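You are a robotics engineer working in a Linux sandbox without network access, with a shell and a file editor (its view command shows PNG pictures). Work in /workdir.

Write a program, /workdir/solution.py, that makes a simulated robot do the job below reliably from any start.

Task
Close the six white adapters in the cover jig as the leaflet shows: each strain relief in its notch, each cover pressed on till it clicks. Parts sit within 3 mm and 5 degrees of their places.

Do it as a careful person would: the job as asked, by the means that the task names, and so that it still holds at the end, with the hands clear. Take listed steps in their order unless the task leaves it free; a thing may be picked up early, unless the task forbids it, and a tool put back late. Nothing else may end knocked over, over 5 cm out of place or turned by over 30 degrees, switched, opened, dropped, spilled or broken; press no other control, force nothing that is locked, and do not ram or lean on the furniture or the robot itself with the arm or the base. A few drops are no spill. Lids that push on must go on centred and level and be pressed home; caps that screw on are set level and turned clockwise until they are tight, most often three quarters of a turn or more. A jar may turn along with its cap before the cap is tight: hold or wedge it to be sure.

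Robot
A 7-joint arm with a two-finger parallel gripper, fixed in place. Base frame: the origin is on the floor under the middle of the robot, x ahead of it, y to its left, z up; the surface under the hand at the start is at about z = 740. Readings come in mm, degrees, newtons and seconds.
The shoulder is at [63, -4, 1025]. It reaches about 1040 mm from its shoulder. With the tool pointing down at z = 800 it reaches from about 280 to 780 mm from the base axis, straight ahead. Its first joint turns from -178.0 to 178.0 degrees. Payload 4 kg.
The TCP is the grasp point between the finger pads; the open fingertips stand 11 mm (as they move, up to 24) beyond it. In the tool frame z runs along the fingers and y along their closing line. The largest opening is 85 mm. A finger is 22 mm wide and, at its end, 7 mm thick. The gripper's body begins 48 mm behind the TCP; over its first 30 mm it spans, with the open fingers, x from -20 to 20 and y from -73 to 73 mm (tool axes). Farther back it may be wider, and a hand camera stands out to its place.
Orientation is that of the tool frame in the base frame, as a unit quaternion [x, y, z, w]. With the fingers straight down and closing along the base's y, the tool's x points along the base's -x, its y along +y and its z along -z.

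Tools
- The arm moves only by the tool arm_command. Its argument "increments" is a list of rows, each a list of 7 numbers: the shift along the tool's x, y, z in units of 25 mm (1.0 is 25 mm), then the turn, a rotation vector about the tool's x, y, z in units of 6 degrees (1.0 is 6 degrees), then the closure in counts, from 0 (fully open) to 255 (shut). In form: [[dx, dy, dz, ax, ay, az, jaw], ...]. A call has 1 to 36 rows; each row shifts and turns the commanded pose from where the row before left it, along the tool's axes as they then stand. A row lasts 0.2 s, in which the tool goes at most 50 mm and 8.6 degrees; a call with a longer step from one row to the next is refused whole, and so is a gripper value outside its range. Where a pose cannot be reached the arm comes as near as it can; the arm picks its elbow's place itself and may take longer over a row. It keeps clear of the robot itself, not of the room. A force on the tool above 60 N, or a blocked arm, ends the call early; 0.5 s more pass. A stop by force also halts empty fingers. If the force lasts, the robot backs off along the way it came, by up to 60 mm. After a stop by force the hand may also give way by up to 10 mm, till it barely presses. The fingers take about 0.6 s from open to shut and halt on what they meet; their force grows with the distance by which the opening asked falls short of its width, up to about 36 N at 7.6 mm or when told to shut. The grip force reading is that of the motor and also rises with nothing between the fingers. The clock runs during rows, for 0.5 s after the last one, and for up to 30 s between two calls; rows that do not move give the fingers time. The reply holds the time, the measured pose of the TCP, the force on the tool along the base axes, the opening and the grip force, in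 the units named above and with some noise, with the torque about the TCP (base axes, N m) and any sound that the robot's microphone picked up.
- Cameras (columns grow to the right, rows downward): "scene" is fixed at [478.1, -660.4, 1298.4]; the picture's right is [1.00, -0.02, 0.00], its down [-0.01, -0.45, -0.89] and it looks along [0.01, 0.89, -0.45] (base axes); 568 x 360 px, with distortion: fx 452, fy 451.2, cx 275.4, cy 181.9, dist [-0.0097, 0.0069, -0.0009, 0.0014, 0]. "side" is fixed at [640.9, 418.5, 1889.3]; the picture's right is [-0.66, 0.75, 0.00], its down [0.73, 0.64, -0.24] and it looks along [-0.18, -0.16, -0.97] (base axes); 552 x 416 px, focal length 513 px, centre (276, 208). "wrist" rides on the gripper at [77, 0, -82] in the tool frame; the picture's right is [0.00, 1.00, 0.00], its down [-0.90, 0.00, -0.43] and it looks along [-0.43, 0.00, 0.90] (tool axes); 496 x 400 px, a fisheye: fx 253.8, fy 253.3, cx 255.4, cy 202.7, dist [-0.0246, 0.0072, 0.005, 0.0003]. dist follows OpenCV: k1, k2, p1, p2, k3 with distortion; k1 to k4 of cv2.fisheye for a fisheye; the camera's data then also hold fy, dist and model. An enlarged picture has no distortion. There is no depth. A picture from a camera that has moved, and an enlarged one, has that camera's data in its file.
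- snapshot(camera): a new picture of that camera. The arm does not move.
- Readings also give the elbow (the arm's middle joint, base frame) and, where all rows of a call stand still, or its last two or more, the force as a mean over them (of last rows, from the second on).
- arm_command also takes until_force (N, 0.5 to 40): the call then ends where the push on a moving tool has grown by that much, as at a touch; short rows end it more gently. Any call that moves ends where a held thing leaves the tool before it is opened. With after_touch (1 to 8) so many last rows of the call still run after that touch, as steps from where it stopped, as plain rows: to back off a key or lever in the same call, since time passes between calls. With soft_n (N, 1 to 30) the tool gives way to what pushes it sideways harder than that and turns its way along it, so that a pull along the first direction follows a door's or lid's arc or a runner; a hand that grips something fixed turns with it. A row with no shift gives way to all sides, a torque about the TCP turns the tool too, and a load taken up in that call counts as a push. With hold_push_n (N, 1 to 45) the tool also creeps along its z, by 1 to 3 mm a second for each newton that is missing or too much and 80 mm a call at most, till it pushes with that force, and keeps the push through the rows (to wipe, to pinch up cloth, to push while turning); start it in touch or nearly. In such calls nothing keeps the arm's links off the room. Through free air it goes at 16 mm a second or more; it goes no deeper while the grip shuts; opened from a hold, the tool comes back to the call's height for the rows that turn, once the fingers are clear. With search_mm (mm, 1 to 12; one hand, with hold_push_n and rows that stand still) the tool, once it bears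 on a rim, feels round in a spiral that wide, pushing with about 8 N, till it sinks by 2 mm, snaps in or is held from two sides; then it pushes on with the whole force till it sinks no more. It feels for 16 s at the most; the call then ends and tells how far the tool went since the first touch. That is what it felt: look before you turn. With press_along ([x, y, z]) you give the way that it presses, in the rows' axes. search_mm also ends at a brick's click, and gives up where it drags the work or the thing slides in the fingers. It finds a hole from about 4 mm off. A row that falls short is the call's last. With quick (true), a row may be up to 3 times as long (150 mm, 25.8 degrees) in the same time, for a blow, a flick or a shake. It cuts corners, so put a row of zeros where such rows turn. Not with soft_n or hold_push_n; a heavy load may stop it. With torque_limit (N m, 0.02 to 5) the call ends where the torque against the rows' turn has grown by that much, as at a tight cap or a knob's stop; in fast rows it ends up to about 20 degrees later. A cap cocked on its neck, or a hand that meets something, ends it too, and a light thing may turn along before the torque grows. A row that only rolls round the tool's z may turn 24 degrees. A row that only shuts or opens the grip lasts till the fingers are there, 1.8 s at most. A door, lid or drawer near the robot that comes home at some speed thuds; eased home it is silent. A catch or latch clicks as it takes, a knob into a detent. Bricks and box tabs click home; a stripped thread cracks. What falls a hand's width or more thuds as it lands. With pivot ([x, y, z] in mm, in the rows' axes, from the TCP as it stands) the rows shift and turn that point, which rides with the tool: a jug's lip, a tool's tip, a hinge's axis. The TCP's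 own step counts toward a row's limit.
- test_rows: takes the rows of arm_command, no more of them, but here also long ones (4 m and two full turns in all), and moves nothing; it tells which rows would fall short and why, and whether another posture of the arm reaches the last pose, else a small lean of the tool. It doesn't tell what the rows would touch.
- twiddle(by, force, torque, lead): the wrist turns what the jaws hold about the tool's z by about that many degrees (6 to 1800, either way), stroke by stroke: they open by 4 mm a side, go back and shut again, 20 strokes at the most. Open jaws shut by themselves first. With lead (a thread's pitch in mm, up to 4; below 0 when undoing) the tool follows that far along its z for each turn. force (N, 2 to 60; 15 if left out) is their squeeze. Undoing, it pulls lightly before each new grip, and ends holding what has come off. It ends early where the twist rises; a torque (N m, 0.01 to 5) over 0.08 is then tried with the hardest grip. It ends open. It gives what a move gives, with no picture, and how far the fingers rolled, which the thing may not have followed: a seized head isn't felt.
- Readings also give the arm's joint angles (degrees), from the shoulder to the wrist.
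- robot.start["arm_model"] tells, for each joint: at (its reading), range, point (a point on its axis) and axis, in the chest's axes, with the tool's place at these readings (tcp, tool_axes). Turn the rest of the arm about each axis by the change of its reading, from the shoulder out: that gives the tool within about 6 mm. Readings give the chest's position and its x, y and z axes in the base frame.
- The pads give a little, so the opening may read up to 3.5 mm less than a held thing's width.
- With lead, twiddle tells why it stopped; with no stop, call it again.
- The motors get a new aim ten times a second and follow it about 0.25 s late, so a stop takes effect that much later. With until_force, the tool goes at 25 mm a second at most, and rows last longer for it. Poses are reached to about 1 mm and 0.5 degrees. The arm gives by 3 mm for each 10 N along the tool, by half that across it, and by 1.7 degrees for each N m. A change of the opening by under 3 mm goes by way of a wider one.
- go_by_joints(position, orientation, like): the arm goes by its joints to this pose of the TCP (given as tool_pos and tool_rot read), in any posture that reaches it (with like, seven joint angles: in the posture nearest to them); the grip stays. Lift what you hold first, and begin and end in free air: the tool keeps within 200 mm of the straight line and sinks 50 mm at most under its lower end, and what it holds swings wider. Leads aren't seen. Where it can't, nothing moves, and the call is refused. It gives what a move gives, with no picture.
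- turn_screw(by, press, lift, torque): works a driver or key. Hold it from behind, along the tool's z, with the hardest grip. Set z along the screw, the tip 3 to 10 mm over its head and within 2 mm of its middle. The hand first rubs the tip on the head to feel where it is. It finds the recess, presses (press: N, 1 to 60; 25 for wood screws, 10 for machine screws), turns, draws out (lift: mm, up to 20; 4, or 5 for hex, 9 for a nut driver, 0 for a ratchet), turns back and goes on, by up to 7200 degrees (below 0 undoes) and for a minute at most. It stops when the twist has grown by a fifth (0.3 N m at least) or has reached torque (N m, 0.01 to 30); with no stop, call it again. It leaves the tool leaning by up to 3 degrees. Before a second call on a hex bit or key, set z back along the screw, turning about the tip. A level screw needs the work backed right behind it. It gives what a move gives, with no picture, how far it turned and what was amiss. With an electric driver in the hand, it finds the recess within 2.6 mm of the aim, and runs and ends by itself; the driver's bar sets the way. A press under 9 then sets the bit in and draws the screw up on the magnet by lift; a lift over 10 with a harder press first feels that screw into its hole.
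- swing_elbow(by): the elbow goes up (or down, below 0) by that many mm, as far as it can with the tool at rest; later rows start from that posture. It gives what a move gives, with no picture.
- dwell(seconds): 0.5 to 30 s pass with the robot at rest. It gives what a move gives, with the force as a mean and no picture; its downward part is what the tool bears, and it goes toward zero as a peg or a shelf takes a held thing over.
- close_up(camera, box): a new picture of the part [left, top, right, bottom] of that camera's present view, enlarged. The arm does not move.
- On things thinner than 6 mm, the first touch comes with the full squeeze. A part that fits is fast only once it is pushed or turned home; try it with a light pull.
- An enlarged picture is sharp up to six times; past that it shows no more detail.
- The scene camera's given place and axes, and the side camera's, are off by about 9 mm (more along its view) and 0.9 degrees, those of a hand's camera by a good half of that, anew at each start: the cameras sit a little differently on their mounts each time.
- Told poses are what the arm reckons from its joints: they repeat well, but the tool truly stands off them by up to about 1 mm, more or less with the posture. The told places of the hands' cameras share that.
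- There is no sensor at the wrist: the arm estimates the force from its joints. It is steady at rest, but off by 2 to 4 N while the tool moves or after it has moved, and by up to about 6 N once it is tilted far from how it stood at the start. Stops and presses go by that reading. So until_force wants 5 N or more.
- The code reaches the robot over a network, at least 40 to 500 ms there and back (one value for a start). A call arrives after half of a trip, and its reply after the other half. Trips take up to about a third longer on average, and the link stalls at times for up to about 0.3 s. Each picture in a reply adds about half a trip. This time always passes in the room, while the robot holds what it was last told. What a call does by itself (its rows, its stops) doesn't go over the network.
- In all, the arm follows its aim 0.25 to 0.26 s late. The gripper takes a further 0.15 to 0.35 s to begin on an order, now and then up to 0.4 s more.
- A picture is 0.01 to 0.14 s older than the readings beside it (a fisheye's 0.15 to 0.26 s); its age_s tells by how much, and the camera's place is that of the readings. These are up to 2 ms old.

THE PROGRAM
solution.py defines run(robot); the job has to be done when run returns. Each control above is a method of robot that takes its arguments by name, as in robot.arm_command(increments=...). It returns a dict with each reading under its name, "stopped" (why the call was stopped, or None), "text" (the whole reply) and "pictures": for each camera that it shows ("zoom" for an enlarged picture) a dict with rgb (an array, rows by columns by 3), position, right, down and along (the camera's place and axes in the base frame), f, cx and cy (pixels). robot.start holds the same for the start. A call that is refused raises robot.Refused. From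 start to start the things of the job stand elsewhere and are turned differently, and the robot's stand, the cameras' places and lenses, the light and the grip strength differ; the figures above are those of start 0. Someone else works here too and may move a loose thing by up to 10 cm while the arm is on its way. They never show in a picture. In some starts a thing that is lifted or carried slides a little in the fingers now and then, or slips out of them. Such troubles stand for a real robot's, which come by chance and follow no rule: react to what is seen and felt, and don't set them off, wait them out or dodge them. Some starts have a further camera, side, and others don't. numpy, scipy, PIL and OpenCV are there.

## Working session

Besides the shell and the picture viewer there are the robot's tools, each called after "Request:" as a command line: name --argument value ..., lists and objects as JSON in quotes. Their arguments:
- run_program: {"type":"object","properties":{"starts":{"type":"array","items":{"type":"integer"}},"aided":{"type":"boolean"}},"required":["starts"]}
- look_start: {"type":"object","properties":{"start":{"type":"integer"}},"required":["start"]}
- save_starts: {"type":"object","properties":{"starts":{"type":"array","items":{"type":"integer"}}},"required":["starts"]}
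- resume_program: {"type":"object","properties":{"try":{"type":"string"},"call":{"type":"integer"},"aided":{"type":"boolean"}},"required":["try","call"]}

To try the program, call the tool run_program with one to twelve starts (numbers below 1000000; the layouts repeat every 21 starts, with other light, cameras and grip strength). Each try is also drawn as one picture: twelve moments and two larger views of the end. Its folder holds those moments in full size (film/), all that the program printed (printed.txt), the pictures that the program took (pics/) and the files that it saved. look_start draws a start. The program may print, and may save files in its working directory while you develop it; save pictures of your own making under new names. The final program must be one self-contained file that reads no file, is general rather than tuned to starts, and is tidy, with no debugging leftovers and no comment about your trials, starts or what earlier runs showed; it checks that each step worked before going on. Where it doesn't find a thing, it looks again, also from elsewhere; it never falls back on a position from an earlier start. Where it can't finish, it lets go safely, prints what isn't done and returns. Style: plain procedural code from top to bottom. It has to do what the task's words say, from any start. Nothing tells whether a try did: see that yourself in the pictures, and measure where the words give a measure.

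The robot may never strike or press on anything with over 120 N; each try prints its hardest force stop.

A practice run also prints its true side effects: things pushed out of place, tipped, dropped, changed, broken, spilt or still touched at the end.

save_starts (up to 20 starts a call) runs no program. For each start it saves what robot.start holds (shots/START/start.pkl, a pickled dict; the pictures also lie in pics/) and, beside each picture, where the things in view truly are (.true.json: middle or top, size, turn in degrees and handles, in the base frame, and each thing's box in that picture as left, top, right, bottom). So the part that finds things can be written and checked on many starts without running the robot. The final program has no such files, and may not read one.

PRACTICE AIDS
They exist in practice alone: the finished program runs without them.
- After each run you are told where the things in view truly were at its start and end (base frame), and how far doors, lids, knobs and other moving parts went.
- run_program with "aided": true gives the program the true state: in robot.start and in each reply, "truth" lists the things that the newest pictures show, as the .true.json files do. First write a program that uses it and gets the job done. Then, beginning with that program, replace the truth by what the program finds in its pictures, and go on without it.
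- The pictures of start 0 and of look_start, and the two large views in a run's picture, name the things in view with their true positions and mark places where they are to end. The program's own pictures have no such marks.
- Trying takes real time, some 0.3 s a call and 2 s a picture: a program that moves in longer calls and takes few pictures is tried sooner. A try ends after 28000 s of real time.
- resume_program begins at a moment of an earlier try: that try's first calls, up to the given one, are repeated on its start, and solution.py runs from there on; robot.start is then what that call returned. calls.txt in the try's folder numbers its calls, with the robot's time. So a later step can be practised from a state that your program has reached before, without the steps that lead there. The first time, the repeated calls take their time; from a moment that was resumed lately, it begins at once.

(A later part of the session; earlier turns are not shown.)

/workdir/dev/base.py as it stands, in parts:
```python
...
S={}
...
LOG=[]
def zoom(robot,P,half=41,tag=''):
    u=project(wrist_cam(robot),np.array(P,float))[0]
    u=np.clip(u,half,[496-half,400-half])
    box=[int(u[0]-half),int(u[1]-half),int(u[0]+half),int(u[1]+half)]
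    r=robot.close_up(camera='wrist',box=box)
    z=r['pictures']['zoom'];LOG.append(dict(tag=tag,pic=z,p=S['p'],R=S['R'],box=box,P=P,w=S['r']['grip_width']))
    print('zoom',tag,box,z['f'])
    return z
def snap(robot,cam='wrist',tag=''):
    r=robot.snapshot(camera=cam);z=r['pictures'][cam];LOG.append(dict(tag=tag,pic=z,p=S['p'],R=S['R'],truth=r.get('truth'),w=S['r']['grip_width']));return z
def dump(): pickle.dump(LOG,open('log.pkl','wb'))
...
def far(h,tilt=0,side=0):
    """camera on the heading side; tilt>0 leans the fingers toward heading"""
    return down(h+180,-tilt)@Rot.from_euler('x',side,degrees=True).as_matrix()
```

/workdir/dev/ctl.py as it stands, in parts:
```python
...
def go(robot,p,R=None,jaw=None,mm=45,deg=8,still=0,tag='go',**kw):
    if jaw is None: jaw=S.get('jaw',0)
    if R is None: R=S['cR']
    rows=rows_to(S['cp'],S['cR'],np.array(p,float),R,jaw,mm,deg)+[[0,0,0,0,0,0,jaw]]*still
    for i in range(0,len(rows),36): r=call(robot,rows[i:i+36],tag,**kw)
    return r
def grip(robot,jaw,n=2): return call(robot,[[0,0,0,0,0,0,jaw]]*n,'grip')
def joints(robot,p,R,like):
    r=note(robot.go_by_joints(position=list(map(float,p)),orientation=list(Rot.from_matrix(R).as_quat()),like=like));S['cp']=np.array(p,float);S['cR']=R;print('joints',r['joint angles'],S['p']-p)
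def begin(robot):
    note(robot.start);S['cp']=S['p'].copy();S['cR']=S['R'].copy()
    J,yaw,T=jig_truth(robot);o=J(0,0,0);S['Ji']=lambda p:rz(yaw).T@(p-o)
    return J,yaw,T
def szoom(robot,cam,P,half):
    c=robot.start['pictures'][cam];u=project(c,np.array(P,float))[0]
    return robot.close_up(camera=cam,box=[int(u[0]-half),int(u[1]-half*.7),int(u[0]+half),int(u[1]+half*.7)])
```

View /workdir/start0/pics/000_scene.png

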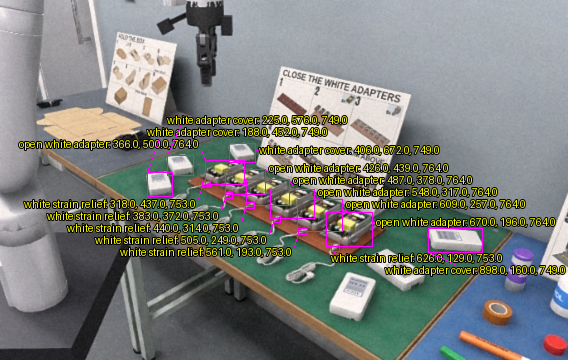

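View /workdir/start0/pics/000_wrist.png

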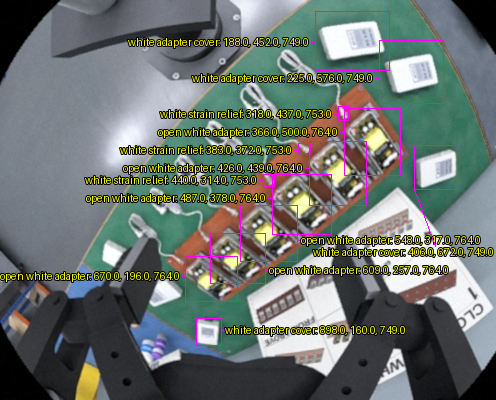

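View /workdir/start0/pics/000_side.png

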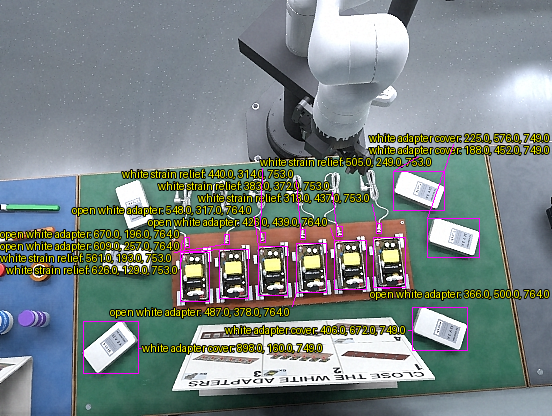

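```bash
cd /workdir; cat tile.py last.sh; cat dev/ortho.py; cat dev/ba.py; ls shots/0 shots/0/pics my; python3 -c "
import json
t=json.load(open('shots/1/pics/000_wrist.true.json'));print(json.dumps(t)[:1500])"
```

```text
import sys,cv2,numpy as np
out=sys.argv[1]; n=int(sys.argv[2]); ims=[cv2.imread(f) for f in sys.argv[3:]]
H=max(i.shape[0] for i in ims);W=max(i.shape[1] for i in ims)
ims=[cv2.copyMakeBorder(i,0,H-i.shape[0],0,W-i.shape[1],0) for i in ims]
while len(ims)%n: ims.append(np.zeros_like(ims[0]))
cv2.imwrite(out,np.vstack([np.hstack(ims[j:j+n]) for j in range(0,len(ims),n)]))
#!/bin/bash
d=$(ls -d runs/*/ | tail -1); echo $d; cut -c1-${2:-260} $d/printed.txt | grep -v '^zoom'
python3 tile.py my/a.png ${1:-4} $(ls $d/pics/*.png | grep -v 000_)
import pickle, numpy as np, cv2, sys
from scipy.spatial.transform import Rotation as Rot
np.set_printoptions(precision=3,suppress=True,linewidth=150)
def rz(deg): return Rot.from_euler('z',deg,degrees=True).as_matrix()
def cam(pic,X):
    R=np.c_[pic['right'],pic['down'],pic['along']];u,_,v=np.linalg.svd(R);R=u@v
    return dict(R=R@Rot.from_rotvec(X[3:],degrees=True).as_matrix(),p=pic['position']+R@X[:3],f=pic['f'],cx=pic['cx'],cy=pic['cy'],rgb=pic['rgb'])
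def proj(c,P):
    q=(P-c['p'])@c['R'];return q[...,:2]/q[...,2:]*c['f']+[c['cx'],c['cy']]
def ortho(c,o,Rj,xr,yr,z,s=10,grid=5,plane='z'):
    xs=np.arange(xr[0],xr[1],1/s);ys=np.arange(yr[1],yr[0],-1/s)
    Xg,Yg=np.meshgrid(xs,ys);Zg=np.full_like(Xg,z)
    P=np.stack({'z':[Xg,Yg,Zg],'y':[Xg,Zg,Yg],'x':[Zg,Xg,Yg]}[plane],-1)@Rj.T+o
    uv=proj(c,P).astype(np.float32)
    im=cv2.remap(c['rgb'],uv[...,0],uv[...,1],cv2.INTER_CUBIC)[:,:,::-1].copy()
    ov=im.copy()
    if grid:
        for x in range(int(np.ceil(xr[0]/grid))*grid,int(xr[1]),grid):
            u=int(round((x-xr[0])*s));cv2.line(ov,(u,0),(u,im.shape[0]),(255,255,0),1);cv2.putText(im,str(x),(u+2,12),0,0.4,(0,255,255),1);cv2.putText(ov,str(x),(u+2,12),0,0.4,(0,255,255),1)
        for y in range(int(np.ceil(yr[0]/grid))*grid,int(yr[1]),grid):
            v=int(round((yr[1]-y)*s));cv2.line(ov,(0,v),(im.shape[1],v),(255,255,0),1);cv2.putText(im,str(y),(2,v-2),0,0.4,(0,255,255),1);cv2.putText(ov,str(y),(2,v-2),0,0.4,(0,255,255),1)
    return cv2.addWeighted(im,0.7,ov,0.3,0)
import pickle, numpy as np, cv2, sys
from scipy.spatial.transform import Rotation as Rot
from scipy.optimize import least_squares
from scipy.sparse import lil_matrix
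np.set_printoptions(precision=3,suppress=True,linewidth=150)
L=[l for l in pickle.load(open(sys.argv[1],'rb')) if l['tag']=='cal']
def cam(l):
    c=l['pic'];R=np.c_[c['right'],c['down'],c['along']];u,_,v=np.linalg.svd(R);return u@v,np.array(c['position']),c['f'],c['cx'],c['cy']
C=[cam(l) for l in L]
sift=cv2.SIFT_create(contrastThreshold=0.015,enable_precise_upscale=True)
K=[sift.detectAndCompute(cv2.cvtColor(l['pic']['rgb'],cv2.COLOR_RGB2GRAY),None) for l in L]
def ray(c,uv): d=np.c_[(uv[:,0]-c[3])/c[2],(uv[:,1]-c[4])/c[2],np.ones(len(uv))]@c[0].T;return d/np.linalg.norm(d,axis=1)[:,None]
U=[np.array([k.pt for k in kk[0]]) for kk in K]
G=[]
for c,u in zip(C,U):
    d=ray(c,u);G.append(c[1]+d*((764-c[1][2])/d[:,2])[:,None])
par={}
def find(a):
    while par.setdefault(a,a)!=a:a=par[a]
    return a
for i in range(len(L)):
    for j in range(i+1,len(L)):
        D=np.linalg.norm(K[i][1][:,None]-K[j][1][None],axis=2)
        D[np.linalg.norm(G[i][:,None]-G[j][None],axis=2)>22]=1e4
        b=D.argmin(1);s=np.sort(D,1);ok=(s[:,0]<0.7*s[:,1])&(s[:,0]<200)&(D.argmin(0)[b]==np.arange(len(b)))
        a=np.where(ok)[0]
        if len(a)<15:continue
        F,m=cv2.findFundamentalMat(U[i][a],U[j][b[a]],cv2.FM_RANSAC,0.7,0.999)
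        for k in a[m.ravel()>0]: par[find((i,k))]=find((j,b[k]))
tr={}
for a in list(par): tr.setdefault(find(a),[]).append(a)
tr=[t for t in tr.values() if len(t)>=4 and len(set(i for i,k in t))==len(t)]
print(len(tr))
obs=np.array([(n,i,*U[i][k]) for n,t in enumerate(tr) for i,k in t]);pi=obs[:,0].astype(int);ci=obs[:,1].astype(int)
P0=np.array([np.mean([G[i][k] for i,k in t],0) for t in tr])
N=len(L)
Rs=np.array([c[0] for c in C]);ps=np.array([c[1] for c in C]);I=np.array([c[2:] for c in C])
def poses(x):
    X=x[:6];e=x[6:6+6*N].reshape(N,6)
    R=Rs@Rot.from_rotvec(X[3:],degrees=True).as_matrix();p=ps+Rs@X[:3]
    return Rot.from_rotvec(e[:,3:],degrees=True).as_matrix()@R,p+e[:,:3],e
def res(x,sp,sr):
    R,p,e=poses(x);P=x[6+6*N:].reshape(-1,3)
    q=np.einsum('nji,nj->ni',R[ci],P[pi]-p[ci]);uv=q[:,:2]/q[:,2:]*I[ci,:1]+I[ci,1:]
    return np.r_[((uv-obs[:,2:])/0.4).ravel(),(e[:,:3]/sp).ravel(),(e[:,3:]/sr).ravel()]
x=np.r_[np.zeros(6+6*N),P0.ravel()]
def solve(x,sp,sr):
    for it in range(25):
        r=res(x,sp,sr);J=np.array([(res(x+1e-4*np.eye(1,len(x),k)[0],sp,sr)-r)/1e-4 for k in range(len(x))]).T
        w=np.ones(len(r));sc=max(1.0,20*0.6**it);w[:2*len(obs)]=1/(1+(r[:2*len(obs)]/sc)**2)
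        x=x-np.linalg.solve(J.T@(J*w[:,None])+1e-6*np.eye(len(x)),J.T@(w*r))
    return x
x=solve(x,0.3,0.05)
r=res(x,1,1)[:2*len(obs)]*0.4
print('X',x[:6],'med',np.median(abs(r)))
R,p,e=poses(x)
for l,ee,c in zip(L,e,C): print(ee, l['R'].T@(c[1]-l['p']), (c[1]-l['p']-l['R']@[76.8,0,-82.4]))
pickle.dump((R,p,x[:6]),open('my/ba.pkl','wb'))
my:
a.png
b.png
ba.pkl
m_scene0.png
m_scene1.png
m_side0.png
m_side1.png
m_wrist0.png
m_wrist1.png
side.pkl

shots/0:
pics
start.pkl

shots/0/pics:
000_scene.json
000_scene.png
000_scene.true.json
000_side.json
000_side.png
000_side.true.json
000_wrist.json
000_wrist.png
000_wrist.true.json
{"time_s": 0.0, "things": [{"name": "open white adapter", "centre": [260.0, 535.0, 764.0], "size": [58.0, 104.0, 32.0], "yaw": -45.0, "tilt": 0, "foot_top_z": [748.0, 780.0], "box": [264, 240, 323, 294]}, {"name": "open white adapter", "centre": [320.0, 474.0, 764.0], "size": [58.0, 104.0, 32.0], "yaw": -45.0, "tilt": 0, "foot_top_z": [748.0, 780.0], "box": [232, 267, 289, 315]}, {"name": "open white adapter", "centre": [381.0, 414.0, 764.0], "size": [58.0, 104.0, 32.0], "yaw": -45.0, "tilt": 0, "foot_top_z": [748.0, 780.0], "box": [204, 290, 258, 332]}, {"name": "open white adapter", "centre": [442.0, 353.0, 764.0], "size": [58.0, 104.0, 32.0], "yaw": -45.0, "tilt": 0, "foot_top_z": [748.0, 780.0], "box": [181, 307, 232, 346]}, {"name": "open white adapter", "centre": [503.0, 292.0, 764.0], "size": [58.0, 104.0, 32.0], "yaw": -45.0, "tilt": 0, "foot_top_z": [748.0, 780.0], "box": [162, 321, 210, 355]}, {"name": "open white adapter", "centre": [564.0, 231.0, 764.0], "size": [58.0, 104.0, 32.0], "yaw": -45.0, "tilt": 0, "foot_top_z": [748.0, 780.0], "box": [148, 333, 192, 364]}, {"name": "white strain relief", "centre": [212.0, 472.0, 753.0], "size":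 [10.0, 21.0, 10.0], "yaw": -57.0, "tilt": 0, "foot_top_z": [748.0, 758.0], "box": [255, 239, 266, 251]}, {"name": "white strain relief", "centre": [276.0, 407.0, 753.0], "size": [10.0, 21.0, 10.0], "yaw": -35.0, "tilt": 0, "foot_top_z": [748.0, 758.0], "box": [220, 269, 231, 278]}, {"name": "white strain relief", "centre": [334.0,
```

```bash
cd /workdir; python3 tile.py my/a.png 4 $(for i in 0 1 2 3 4 5 6 7 8 9 10 11; do ls shots/$i/pics/*wrist.png; done); python3 - <<E
import pickle,numpy as np
for i in range(20):
    s=pickle.load(open(f'shots/{i}/start.pkl','rb'))
    print(i,s['tool_pos'],s['tool_rot'],s['joint angles'],list(s['pictures']),np.round(s['pictures']['scene']['position']))
E
```

```text
0 [361.5, 286.7, 1084.1] [0.0, 1.0, 0.0, 0.0] [37.7, 14.6, -7.6, 82.6, 1.9, 82.9, 134.7] ['scene', 'wrist', 'side'] [ 478. -660. 1298.]
1 [45.1, 457.6, 1021.8] [0.0, 1.0, 0.0, 0.0] [90.6, 21.6, -1.6, 84.0, 0.7, 74.4, 87.7] ['scene', 'wrist', 'side'] [ 611. -566. 1238.]
2 [536.3, 91.1, 1019.1] [-0.001, 1.0, 0.0, -0.001] [-19.9, 35.4, -55.4, 77.4, 28.8, 81.8, 145.8] ['scene', 'wrist', 'side'] [ 676. -390. 1174.]
3 [74.1, 453.8, 997.2] [0.0, 1.0, 0.0, 0.0] [86.0, 22.2, -3.0, 87.9, 1.2, 69.9, 90.9] ['scene', 'wrist', 'side'] [ 628. -660. 1295.]
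4 [247.6, 348.8, 1047.6] [0.0, 1.0, 0.0, -0.001] [61.2, 12.6, -0.3, 91.8, 0.0, 75.6, 118.4] ['scene', 'wrist', 'side'] [ 408. -595. 1076.]
5 [394.4, 184.8, 1048.2] [-0.001, 1.0, -0.001, 0.0] [-1.1, 14.1, -38.0, 93.2, 9.0, 75.8, 141.9] ['scene', 'wrist', 'side'] [ 424. -579. 1093.]
6 [356.1, 290.4, 1079.1] [0.0, 1.0, 0.001, 0.0] [41.7, 14.3, -3.3, 83.8, 0.8, 81.9, 134.9] ['scene', 'wrist', 'side'] [-547.  412. 1254.]
7 [502.2, -1.8, 1028.7] [0.0, 1.0, 0.0, 0.0] [-40.0, 34.0, -67.8, 84.7, 31.5, 82.3, 151.5] ['scene', 'wrist', 'side'] [ 666. -596. 1223.]
8 [296.6, 351.4, 1039.7] [0.0, 1.0, 0.0, 0.0] [54.8, 16.5, -1.3, 88.1, 0.3, 75.4, 123.8] ['scene', 'wrist', 'side'] [ 557. -684. 1178.]
9 [471.9, 269.6, 1006.9] [0.0, 1.0, 0.0, 0.0] [22.1, 28.0, -17.7, 78.3, 8.5, 74.9, 139.8] ['scene', 'wrist', 'side'] [ 482. -713. 1121.]
10 [287.1, 360.1, 1015.8] [-0.001, 1.0, 0.0, 0.001] [57.4, 17.7, -0.3, 91.0, 0.2, 71.3, 122.3] ['scene', 'wrist', 'side'] [-453.  376. 1266.]
11 [434.3, 326.7, 1059.1] [0.0, 1.0, 0.0, 0.0] [39.4, 26.1, -2.5, 70.3, 1.1, 83.7, 138.2] ['scene', 'wrist', 'side'] [ -37. -701. 1277.]
12 [493.7, 229.0, 981.5] [0.001, 1.0, 0.001, 0.001] [7.7, 31.4, -32.9, 81.5, 17.3, 72.0, 137.8] ['scene', 'wrist', 'side'] [ 656. -514. 1237.]
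13 [381.5, 256.0, 1064.7] [-0.001, 1.0, 0.0, 0.0] [24.6, 15.2, -18.2, 86.2, 4.7, 79.4, 137.0] ['scene', 'wrist', 'side'] [ 687. -552. 1219.]
14 [457.9, -37.3, 1034.5] [-0.001, 1.0, 0.0, 0.0] [122.7, -49.1, 77.6, 94.6, 48.0, 96.3, 135.7] ['scene', 'wrist', 'side'] [ 463. -568. 1123.]
15 [440.4, 90.6, 1088.7] [0.0, 1.0, 0.0, 0.001] [-34.1, 23.6, -70.4, 85.1, 22.2, 86.8, 144.0] ['scene', 'wrist', 'side'] [ 100. -964. 1195.]
16 [416.6, 211.6, 1072.0] [0.0, 1.0, 0.0, 0.001] [5.4, 17.5, -34.6, 84.1, 10.0, 81.3, 139.7] ['scene', 'wrist', 'side'] [ 559. -656. 1306.]
17 [526.9, -131.8, 1014.8] [0.0, 1.0, 0.001, 0.0] [10.5, 29.1, 43.4, 80.4, -20.0, 78.3, -146.7] ['scene', 'wrist', 'side'] [ -25. -962. 1240.]
18 [353.6, -256.0, 1068.5] [-0.001, 1.0, 0.0, 0.0] [-32.4, 10.9, 11.0, 90.2, -2.1, 79.1, -136.3] ['scene', 'wrist', 'side'] [ -31.  882. 1064.]
19 [458.0, 9.6, 1071.1] [-0.003, 1.0, -0.003, -0.001] [56.6, 33.9, 93.9, 89.6, -33.6, 92.4, -143.1] ['scene', 'wrist', 'side'] [ 854. -413. 1300.]
```

View /workdir/my/a.png

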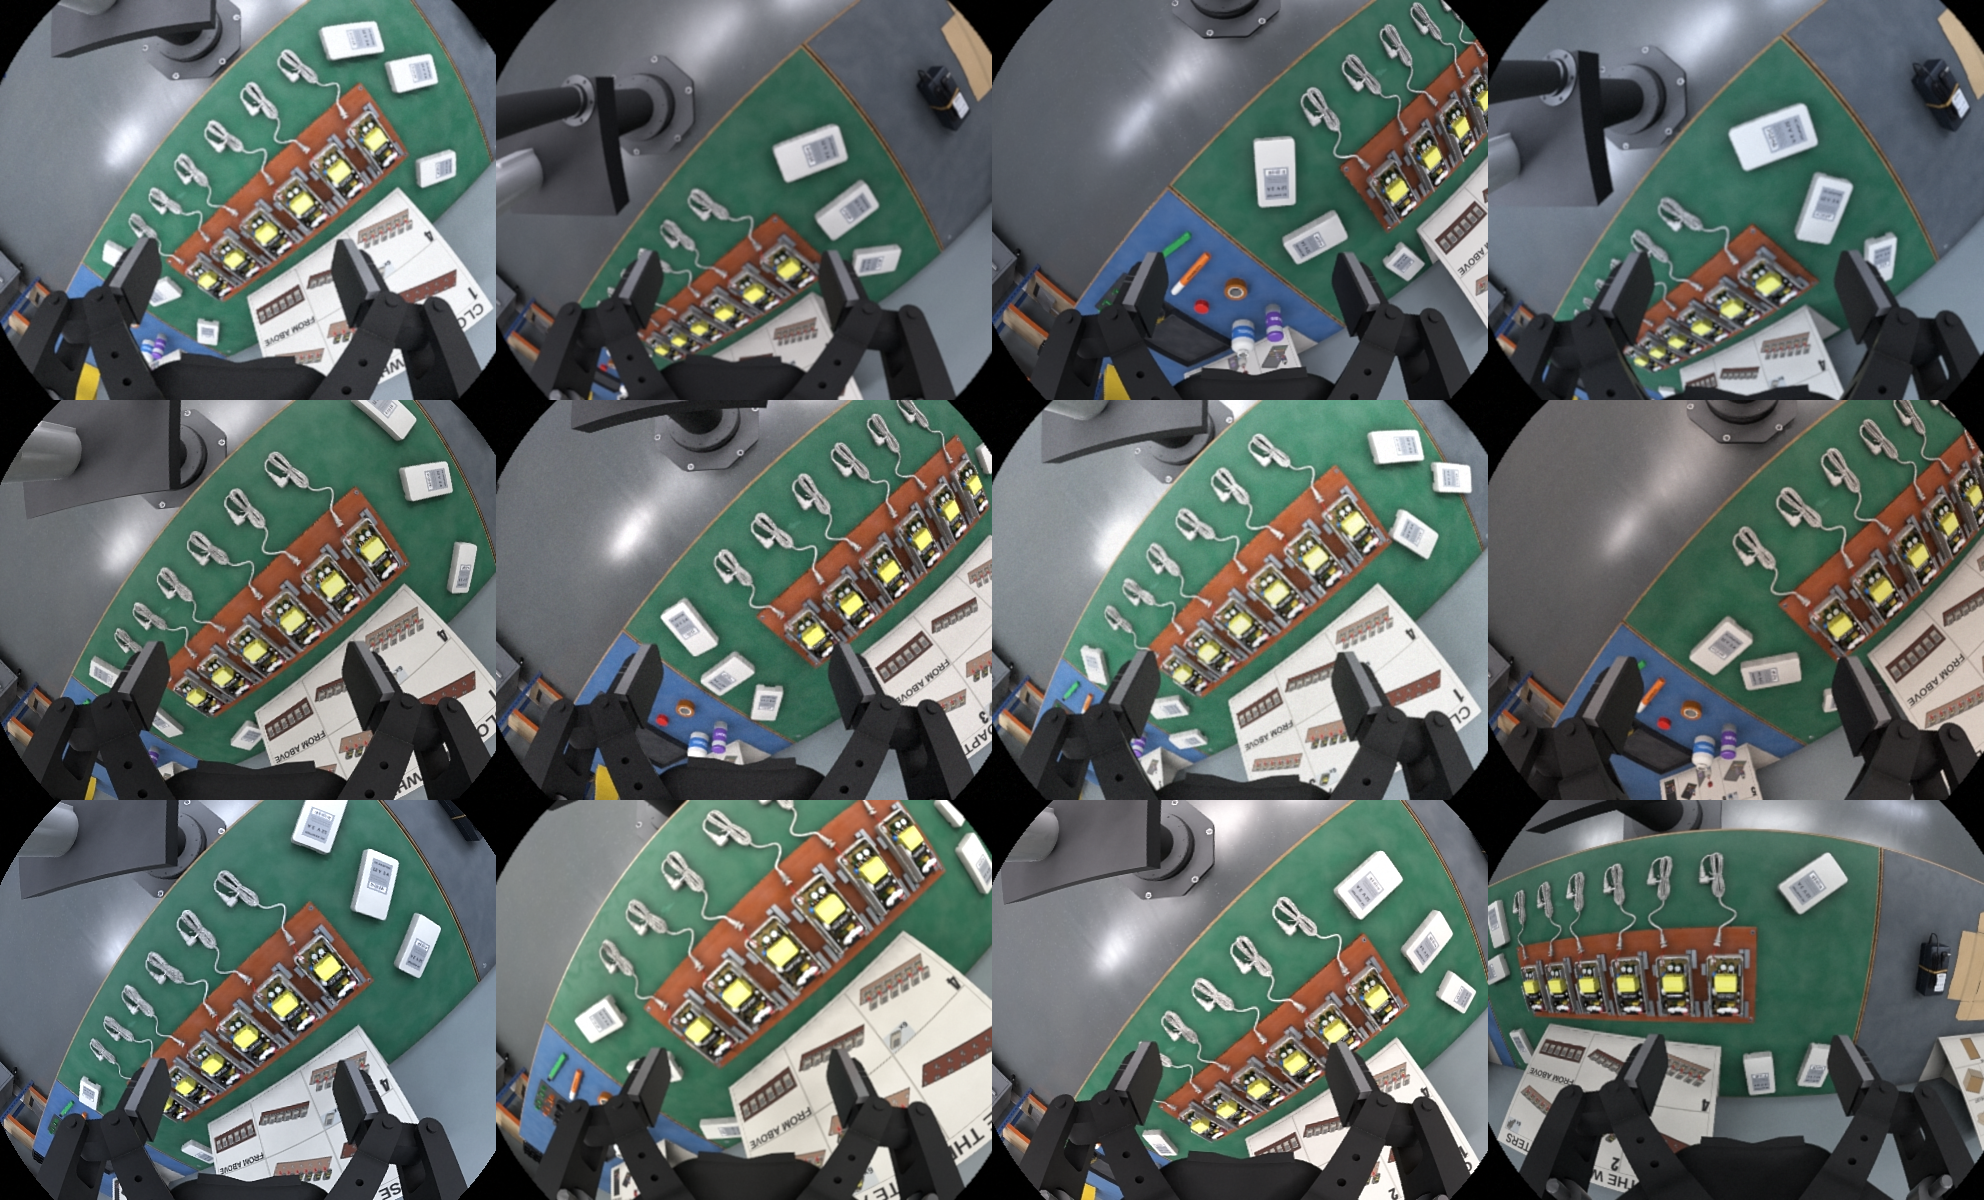

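```bash
cd /workdir; cat > dev/lay.py <<'E'
import json,glob,numpy as np
from scipy.spatial.transform import Rotation as Rot
def rz(deg): return Rot.from_euler('z',deg,degrees=True).as_matrix()
def truth(i):
    T={}
    for f in glob.glob(f'shots/{i}/pics/*.true.json'):
        for t in json.load(open(f))['things']: T[(t['name'],tuple(t['centre']))]=t
    T=list(T.values())
    A=[t for t in T if t['name'].startswith('open')]
    c=np.mean([t['centre'] for t in A],0);c[2]=0
    return c,A[0]['yaw'],T
if __name__=='__main__':
  for i in range(20):
    c,yaw,T=truth(i)
    b=rz(yaw).T@(np.array([60,0,0])-c)
    s=f'{i} yaw {yaw} o {c[:2].round()} base {b[:2].round()} |'
    for t in T:
        if 'cover' in t['name']:
            p=np.array(t['centre']);q=rz(yaw).T@(p-c);r=np.hypot(p[0]-60,p[1]);h=np.degrees(np.arctan2(p[1],p[0]-60))
            s+=f' ({q[0]:.0f},{q[1]:.0f},{(t["yaw"]-yaw+180)%360-180:.0f}; r{r:.0f} rel{(t["yaw"]+90-h+180)%360-180:.0f})'
    print(s)
E
python3 dev/lay.py; python3 - <<E
import pickle
s=pickle.load(open('/workdir/shots/1/start.pkl','rb'))
print(s['arm_model']);print(s['text'])
E
```

```text
0 yaw -45.0 o [518. 348.] base [ -78. -570.] | (-307,-159,63; r470 rel34) (-368,-46,67; r599 rel38) (-308,150,64; r756 rel46) (402,136,127; r853 rel161)
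1 yaw -45.0 o [412. 383.] base [  22. -520.] | (-375,-134,68; r554 rel22) (-358,-10,86; r636 rel49) (-339,133,-132; r746 rel-161) (327,-49,-10; r560 rel23)
2 yaw -45.0 o [447. 489.] base [  72. -620.] | (-347,-105,44; r663 rel5) (-427,119,-68; r891 rel-102) (-308,175,-19; r881 rel-45) (268,184,-168; r827 rel-154)
3 yaw -45.0 o [447. 348.] base [ -28. -519.] | (-377,-170,67; r494 rel22) (-356,-39,122; r582 rel88) (-375,129,149; r736 rel121) (423,210,-42; r857 rel-10)
4 yaw -45.0 o [412. 383.] base [  22. -520.] | (-403,-161,-169; r556 rel141) (-387,-21,65; r645 rel26) (-369,177,-42; r799 rel-71) (387,5,167; r639 rel-158)
5 yaw -45.0 o [412. 454.] base [  72. -570.] | (-378,-176,34; r598 rel-15) (-348,-10,84; r700 rel47) (-324,169,-35; r838 rel-63) (406,79,128; r730 rel155)
6 yaw -45.0 o [482. 313.] base [ -77. -520.] | (-388,-52,61; r561 rel27) (-314,100,-155; r663 rel-176) (-470,69,-124; r708 rel-158) (442,167,72; r861 rel109)
7 yaw -45.0 o [482. 313.] base [ -77. -520.] | (-394,-129,-39; r503 rel-78) (-370,-8,82; r590 rel52) (-358,115,5; r694 rel-19) (303,178,-127; r794 rel-98)
8 yaw -45.0 o [482. 313.] base [ -77. -520.] | (-367,-181,-62; r445 rel-102) (-365,-49,125; r551 rel94) (-370,84,-62; r671 rel-88) (350,194,4; r832 rel35)
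9 yaw -45.0 o [447. 348.] base [ -28. -519.] | (-372,-167,-36; r493 rel-80) (-389,-4,103; r630 rel68) (-351,113,8; r710 rel-19) (397,205,56; r840 rel86)
10 yaw -45.0 o [518. 419.] base [ -28. -620.] | (-321,-148,-89; r555 rel-121) (-359,-3,-84; r700 rel-112) (-374,145,25; r840 rel1) (370,186,69; r899 rel95)
11 yaw -90.0 o [512.  80.] base [  80. -452.] | (-353,-174,-51; r515 rel-108) (-282,201,8; r747 rel-21) (-400,183,-9; r796 rel-46) (366,177,-170; r691 rel-146)
12 yaw -45.0 o [518. 419.] base [ -28. -620.] | (-367,-188,-126; r549 rel-164) (-359,-0,-131; r702 rel-159) (-284,188,130; r847 rel112) (304,183,174; r868 rel-164)
13 yaw -45.0 o [447. 348.] base [ -28. -519.] | (-339,-19,170; r589 rel138) (-320,-186,116; r444 rel75) (-312,188,92; r762 rel70) (385,82,156; r729 rel-170)
14 yaw -45.0 o [518. 419.] base [ -28. -620.] | (-294,-158,-6; r533 rel-36) (-474,-37,-15; r734 rel-52) (-386,146,82; r846 rel57) (300,167,-79; r852 rel-56)
15 yaw -90.0 o [512. -70.] base [ -70. -452.] | (-350,-174,9; r395 rel-36) (-382,-45,61; r513 rel24) (-337,107,70; r619 rel44) (359,146,112; r736 rel148)
16 yaw -45.0 o [518. 348.] base [ -78. -570.] | (-341,-171,161; r478 rel127) (-389,-25,61; r627 rel31) (-440,121,-61; r779 rel-89) (359,41,-6; r750 rel30)
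17 yaw -90.0 o [ 512. -120.] base [-120. -452.] | (-303,-180,-69; r328 rel-103) (-354,-64,-114; r453 rel-145) (-302,176,-46; r654 rel-62) (375,188,156; r809 rel-166)
18 yaw -90.0 o [512.  30.] base [  30. -452.] | (-304,-166,-58; r440 rel-107) (-415,0,-48; r634 rel-93) (-273,150,156; r674 rel129) (330,180,-135; r700 rel-110)
19 yaw -45.0 o [482. 454.] base [  23. -620.] | (-400,-149,-123; r632 rel-165) (-353,-15,73; r712 rel41) (-294,172,-92; r853 rel-114) (409,85,118; r804 rel147)
{'at': [90.58, 21.65, -1.63, 83.99, 0.65, 74.35, 87.71], 'range': [[-175.0, 175.0], [-126.0, 126.0], [-175.0, 175.0], [2.0, 145.0], [-175.0, 175.0], [-117.0, 117.0], [-175.0, 175.0]], 'point': [[60.0, 0.0, -128.4], [65.4, 0.1, 0.0], [71.0, 77.7, 195.5], [63.8, 155.1, 391.1], [49.5, 355.4, 335.1], [45.3, 457.4, 306.5], [45.2, 457.4, 139.1]], 'axis': [[0.0, 0.0, 1.0], [-1.0, -0.0101, 0.0], [0.0037, -0.3689, -0.9295], [-0.9993, -0.0366, 0.0105], [0.038, -0.9623, 0.2694], [-0.9992, -0.0396, -0.0005], [-0.0004, -0.0004, 1.0]], 'slides': [False, False, False, False, False, False, False], 'tcp': [45.3, 457.5, -3.0], 'tool_axes': [[-1.0, 0.0003, -0.0004], [0.0003, 1.0, 0.0004], [0.0004, 0.0004, -1.0]]}
time: 0.0
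tool_pos: [45.1, 457.6, 1021.8]
tool_rot: [0.0, 1.0, 0.0, 0.0]
contact_force: [0.0, 0.0, 0.0]
moment: [0.0, 0.0, 0.0]
grip_width: 85.2
grasp_force: 0.1
joint angles: [90.6, 21.6, -1.6, 84.0, 0.7, 74.4, 87.7]
elbow: [64.0, 154.9, 1416.0]
chest position: [0.1, 0.1, 1024.8]
chest axes: [[1.0, 0.0, 0.0], [0.0, 1.0, 0.0], [0.0, 0.0, 1.0]]
```

```bash
cd /workdir; cat dev/e3.py | head -40; time python3 dev/ba.py runs/006_start1/log.pkl | head -8; python3 tile.py my/a.png 4 $(ls runs/006_start1/pics/*zoom*.png | head -12)
```

```text
def row(robot,rows,tag='',**kw):
    p0=S['p'];R0=S['R']
    r=note(robot.arm_command(increments=[list(map(float,x)) for x in rows],**kw))
    print(tag,'d',np.round(R0.T@(S['p']-p0),2),np.round(Rot.from_matrix(R0.T@S['R']).as_rotvec(degrees=True),2),'p',r['tool_pos'],'F',r['contact_force'],r.get('mean force'),'w',r['grip_width'],r['grasp_force'],r['stopped'],[l for l in r['text'].split('\n') if ':' not in l or 'sound' in l or 'heard' in l])
    return r
def run(robot):
    note(robot.start)
    J,yaw,T=jig_truth(robot)
    h=yaw+90
    p=J(0,-120,950)
    r=note(robot.go_by_joints(position=list(p),orientation=list(Rot.from_matrix(far(h)).as_quat()),like=[45,20,0,90,0,70,0]))
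    move(robot,J(25,-80,800),far(h),jaw=255,still=2)
    for i in range(4): row(robot,[[0,0,0,0,0,0,255]],'zero')
    for i in range(6): row(robot,[[0.3/25,0,0,0,0,0,255]],'x.3')
    for i in range(6): row(robot,[[0,(-1)**i*0.3/25,0,0,0,0,255]],'y+-.3')
    for i in range(4): row(robot,[[0,0,2/25,0,0,0,255]],'z2')
    for i in range(4): row(robot,[[0,0,-2/25,0,0,0,255]],'z-2')
    for i in range(6): row(robot,[[0,0,(-1)**i*10/25,0,0,0,255]],'z+-10')
    for i in range(4): row(robot,[[0,0,(-1)**i*1/25,0,0,0,255]]*10,'z+-10x1')
    for i in range(4): row(robot,[[0,0,0,0,(-1)**i*0.3/6,0,255]],'ry+-.3')
    move(robot,J(25,-80,780),far(h),still=2)
    snap(robot);zoom(robot,S['p']+[0,0,-20],tag='closed')
    r=row(robot,[[0,0,0.5/25,0,0,0,255]]*30,'touch',until_force=6);print(r['text'])
    row(robot,[[0,0,0,0,0,0,255]]*3,'zero')
    for i in range(4): row(robot,[[0,0,1/25,0,0,0,255]]+[[0,0,0,0,0,0,255]]*3,'z1')
    for i in range(8): row(robot,[[0,0,-1/25,0,0,0,255]]+[[0,0,0,0,0,0,255]]*3,'z-1')
    move(robot,J(25,-80,800),far(h),still=2)
    for jaw in (220,200,170,140,100,60,30,0): row(robot,[[0,0,0,0,0,0,jaw]],'jaw%d'%jaw)
    dump()
278
X [  5.823  -3.455 -11.108  -0.102   0.227   0.347] med 0.1258282435000666
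[ 0.024  0.046  0.019  0.009  0.006 -0.012] [ 77.313   0.052 -82.376] [ 0.399  0.326 -0.023]
[ 0.013 -0.012 -0.061  0.016 -0.005 -0.008] [ 77.33    0.296 -82.526] [0.584 0.167 0.125]
[-0.113 -0.102  0.061 -0.019  0.009  0.   ] [ 77.646   0.276 -82.162] [ 0.794  0.401 -0.24 ]
[-0.1    0.028  0.09  -0.024  0.005  0.007] [ 77.491  -0.247 -82.241] [ 0.316  0.662 -0.158]
[ 0.133 -0.005 -0.227  0.015 -0.019 -0.008] [ 77.633  -0.107 -82.541] [0.516 0.662 0.142]
[ 0.134  0.078 -0.221  0.018  0.016 -0.   ] [ 77.068   0.017 -82.641] [0.2   0.178 0.241]
real	0m19.543s
user	0m18.441s
sys	0m5.042s
```

View /workdir/my/a.png

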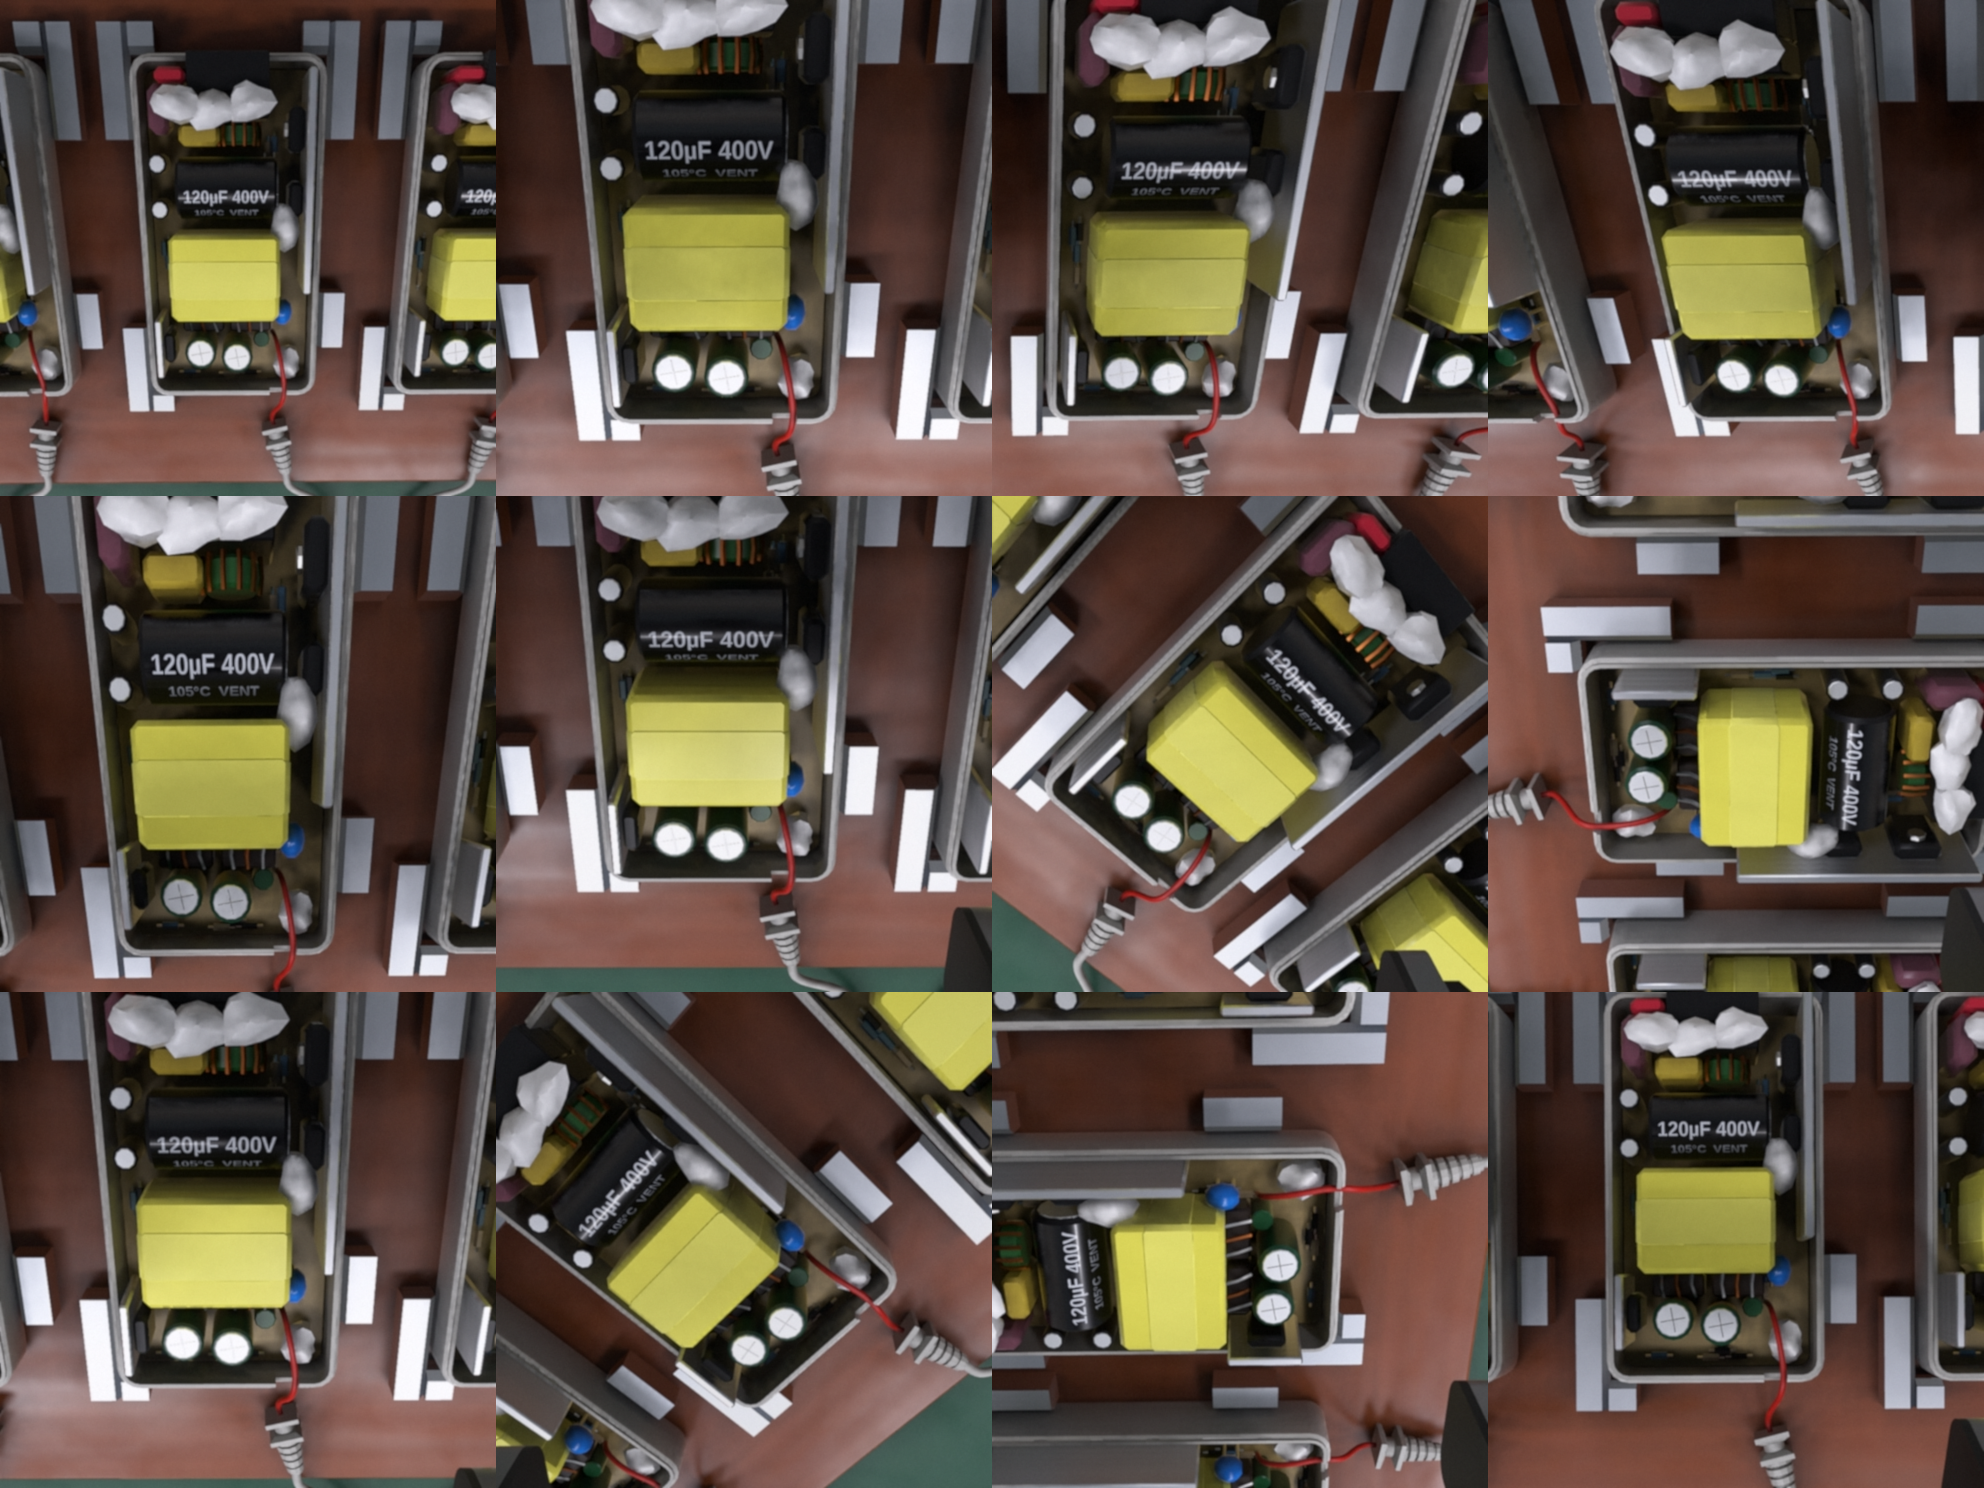

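```bash
cd /workdir; cat > dev/e8.py <<'E'
def run(robot):
    J,yaw,T=begin(robot)
    c=robot.start['pictures']['scene']
    p=J(60,-230,900)
    v=p-c['position'];h=np.degrees(np.arctan2(v[1],v[0]))
    def shot(tag):
        for P,half in((S['p']+[0,0,70],70),(S['p']+[0,0,190],110)):
            r=szoom(robot,'scene',P,half);LOG.append(dict(tag=tag,pic=r['pictures']['zoom'],p=S['p'],R=S['R'],w=S['r']['grip_width']))
    joints(robot,p,far(h-90),[45,20,0,90,0,70,0]);grip(robot,255);shot('xz')
    grip(robot,20);shot('xz')
    go(robot,p,far(h),still=2);shot('yz')
    grip(robot,255);shot('yz')
    go(robot,J(0,-230,950),far(yaw+90),jaw=0,still=2)
    for cam in('scene','side'):
        for P in(J(0,150,880),):
            r=szoom(robot,cam,P,125);LOG.append(dict(tag='leaf'+cam,pic=r['pictures']['zoom']))
    for x,y,z,t,hd in((0,-60,950,25,0),(-300,-40,960,25,15),(330,-40,960,25,-15),(-340,-100,960,10,15),(340,-100,960,10,-15)):
        go(robot,J(x,y,z),far(yaw+90+hd,t),still=2);snap(robot,tag='over')
    for t in T:
        if 'cover' in t['name'] and np.hypot(t['centre'][0]-60,t['centre'][1])<650:
            hd=t['yaw']+90;P=np.array(t['centre'],float)
            for dx,dy,dz in((-77,0,90),(-20,0,80),(-60,50,80),(-60,-50,80)):
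                go(robot,P+rz(hd)@[dx,dy,dz],far(hd),still=2);zoom(robot,P+[0,0,10],90,'cover');LOG[-1]['t']=t
            go(robot,P+[0,0,200],far(hd))
    dump()
E
cat dev/base.py dev/ctl.py dev/e8.py > solution.py
```

```text
(no output)
```

Request:
run_program --starts '[1]' --aided true

```text
start 1: the program crashed; ended at 9 s after 4 calls; force stops 0; side effects: none; picture: runs/014_start1/film.png
truly, at the start (base frame, mm): open white adapter middle [260.0, 535.0, 764.0], turned -45.0 degrees; open white adapter middle [320.0, 474.0, 764.0], turned -45.0 degrees; open white adapter middle [381.0, 414.0, 764.0], turned -45.0 degrees; open white adapter middle [442.0, 353.0, 764.0], turned -45.0 degrees; open white adapter middle [503.0, 292.0, 764.0], turned -45.0 degrees; open white adapter middle [564.0, 231.0, 764.0], turned -45.0 degrees; white strain relief middle [212.0, 472.0, 753.0], turned -57.0 degrees; white strain relief middle [276.0, 407.0, 753.0], turned -35.0 degrees; white strain relief middle [334.0, 350.0, 753.0], turned -53.0 degrees; white strain relief middle [399.0, 285.0, 753.0], turned -31.0 degrees; white strain relief middle [455.0, 228.0, 753.0], turned -55.0 degrees; white strain relief middle [520.0, 164.0, 753.0], turned -36.0 degrees; white adapter cover middle [52.0, 554.0, 749.0], turned 23.0 degrees; white adapter cover middle [151.0, 629.0, 749.0], turned 41.0 degrees; white adapter cover middle [266.0, 717.0, 749.0], turned -177.0 degrees; white adapter cover middle [608.0, 117.0, 749.0], turned -55.0 degrees
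truly, at the end (base frame, mm): open white adapter middle [260.0, 535.0, 764.0], turned -45.0 degrees; open white adapter middle [320.0, 474.0, 764.0], turned -45.0 degrees; open white adapter middle [381.0, 414.0, 764.0], turned -45.0 degrees; open white adapter middle [442.0, 353.0, 764.0], turned -45.0 degrees; open white adapter middle [503.0, 292.0, 764.0], turned -45.0 degrees; open white adapter middle [564.0, 231.0, 764.0], turned -45.0 degrees; white strain relief middle [212.0, 472.0, 753.0], turned -57.0 degrees; white strain relief middle [276.0, 407.0, 753.0], turned -35.0 degrees; white strain relief middle [334.0, 350.0, 753.0], turned -53.0 degrees; white strain relief middle [399.0, 285.0, 753.0], turned -31.0 degrees; white strain relief middle [455.0, 228.0, 753.0], turned -55.0 degrees; white strain relief middle [520.0, 164.0, 753.0], turned -36.0 degrees; white adapter cover middle [52.0, 554.0, 749.0], turned 23.0 degrees; white adapter cover middle [151.0, 629.0, 749.0], turned 41.0 degrees; white adapter cover middle [266.0, 717.0, 749.0], turned -177.0 degrees; white adapter cover middle [608.0, 117.0, 749.0], turned -55.0 degrees
joints [16.4, 12.1, -24.3, 125.5, 7.1, 43.8, -21.9] [-0.05851386 -0.40570012  0.4       ]
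grip pj [  60.03 -230.26  900.  ] err [-0.2 -0.2  0. ] [ 0.02 -0.11 -0.3 ] F [0.18, 1.36, 0.4] M [-0.01, 0.15, 0.01] w 0.0 26.5 []
Traceback (most recent call last):
  File "solution.py", line 109, in run
    joints(robot,p,far(h-90),[45,20,0,90,0,70,0]);grip(robot,255);shot('xz')
                                                                  ~~~~^^^^^^
  File "solution.py", line 108, in shot
    r=szoom(robot,'scene',P,half);LOG.append(dict(tag=tag,pic=r['pictures']['zoom'],p=S['p'],R=S['R'],w=S['r']['grip_width']))
  File "solution.py", line 100, in szoom
    return robot.close_up(camera=cam,box=[int(u[0]-half),int(u[1]-half*.7),int(u[0]+half),int(u[1]+half*.7)])
           ~~~~~~~~~~~~~~^^^^^^^^^^^^^^^^^^^^^^^^^^^^^^^^^^^^^^^^^^^^^^^^^^^^^^^^^^^^^^^^^^^^^^^^^^^^^^^^^^^^
Refused: -16 is not a number from 0 to 360
```

```bash
cd /workdir; python3 - <<E
s=open('dev/ctl.py').read()
s=s.replace("    return robot.close_up(camera=cam,box","    H,W=c['rgb'].shape[:2];u=np.clip(u,[half,half*.7+1],[W-half,H-half*.7-1])\n    return robot.close_up(camera=cam,box")
open('dev/ctl.py','w').write(s)
E
sed -i 's/p=J(60,-230,900)/p=J(60,-200,830)/' dev/e8.py
cat dev/base.py dev/ctl.py dev/e8.py > solution.py
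```

```text
(no output)
```

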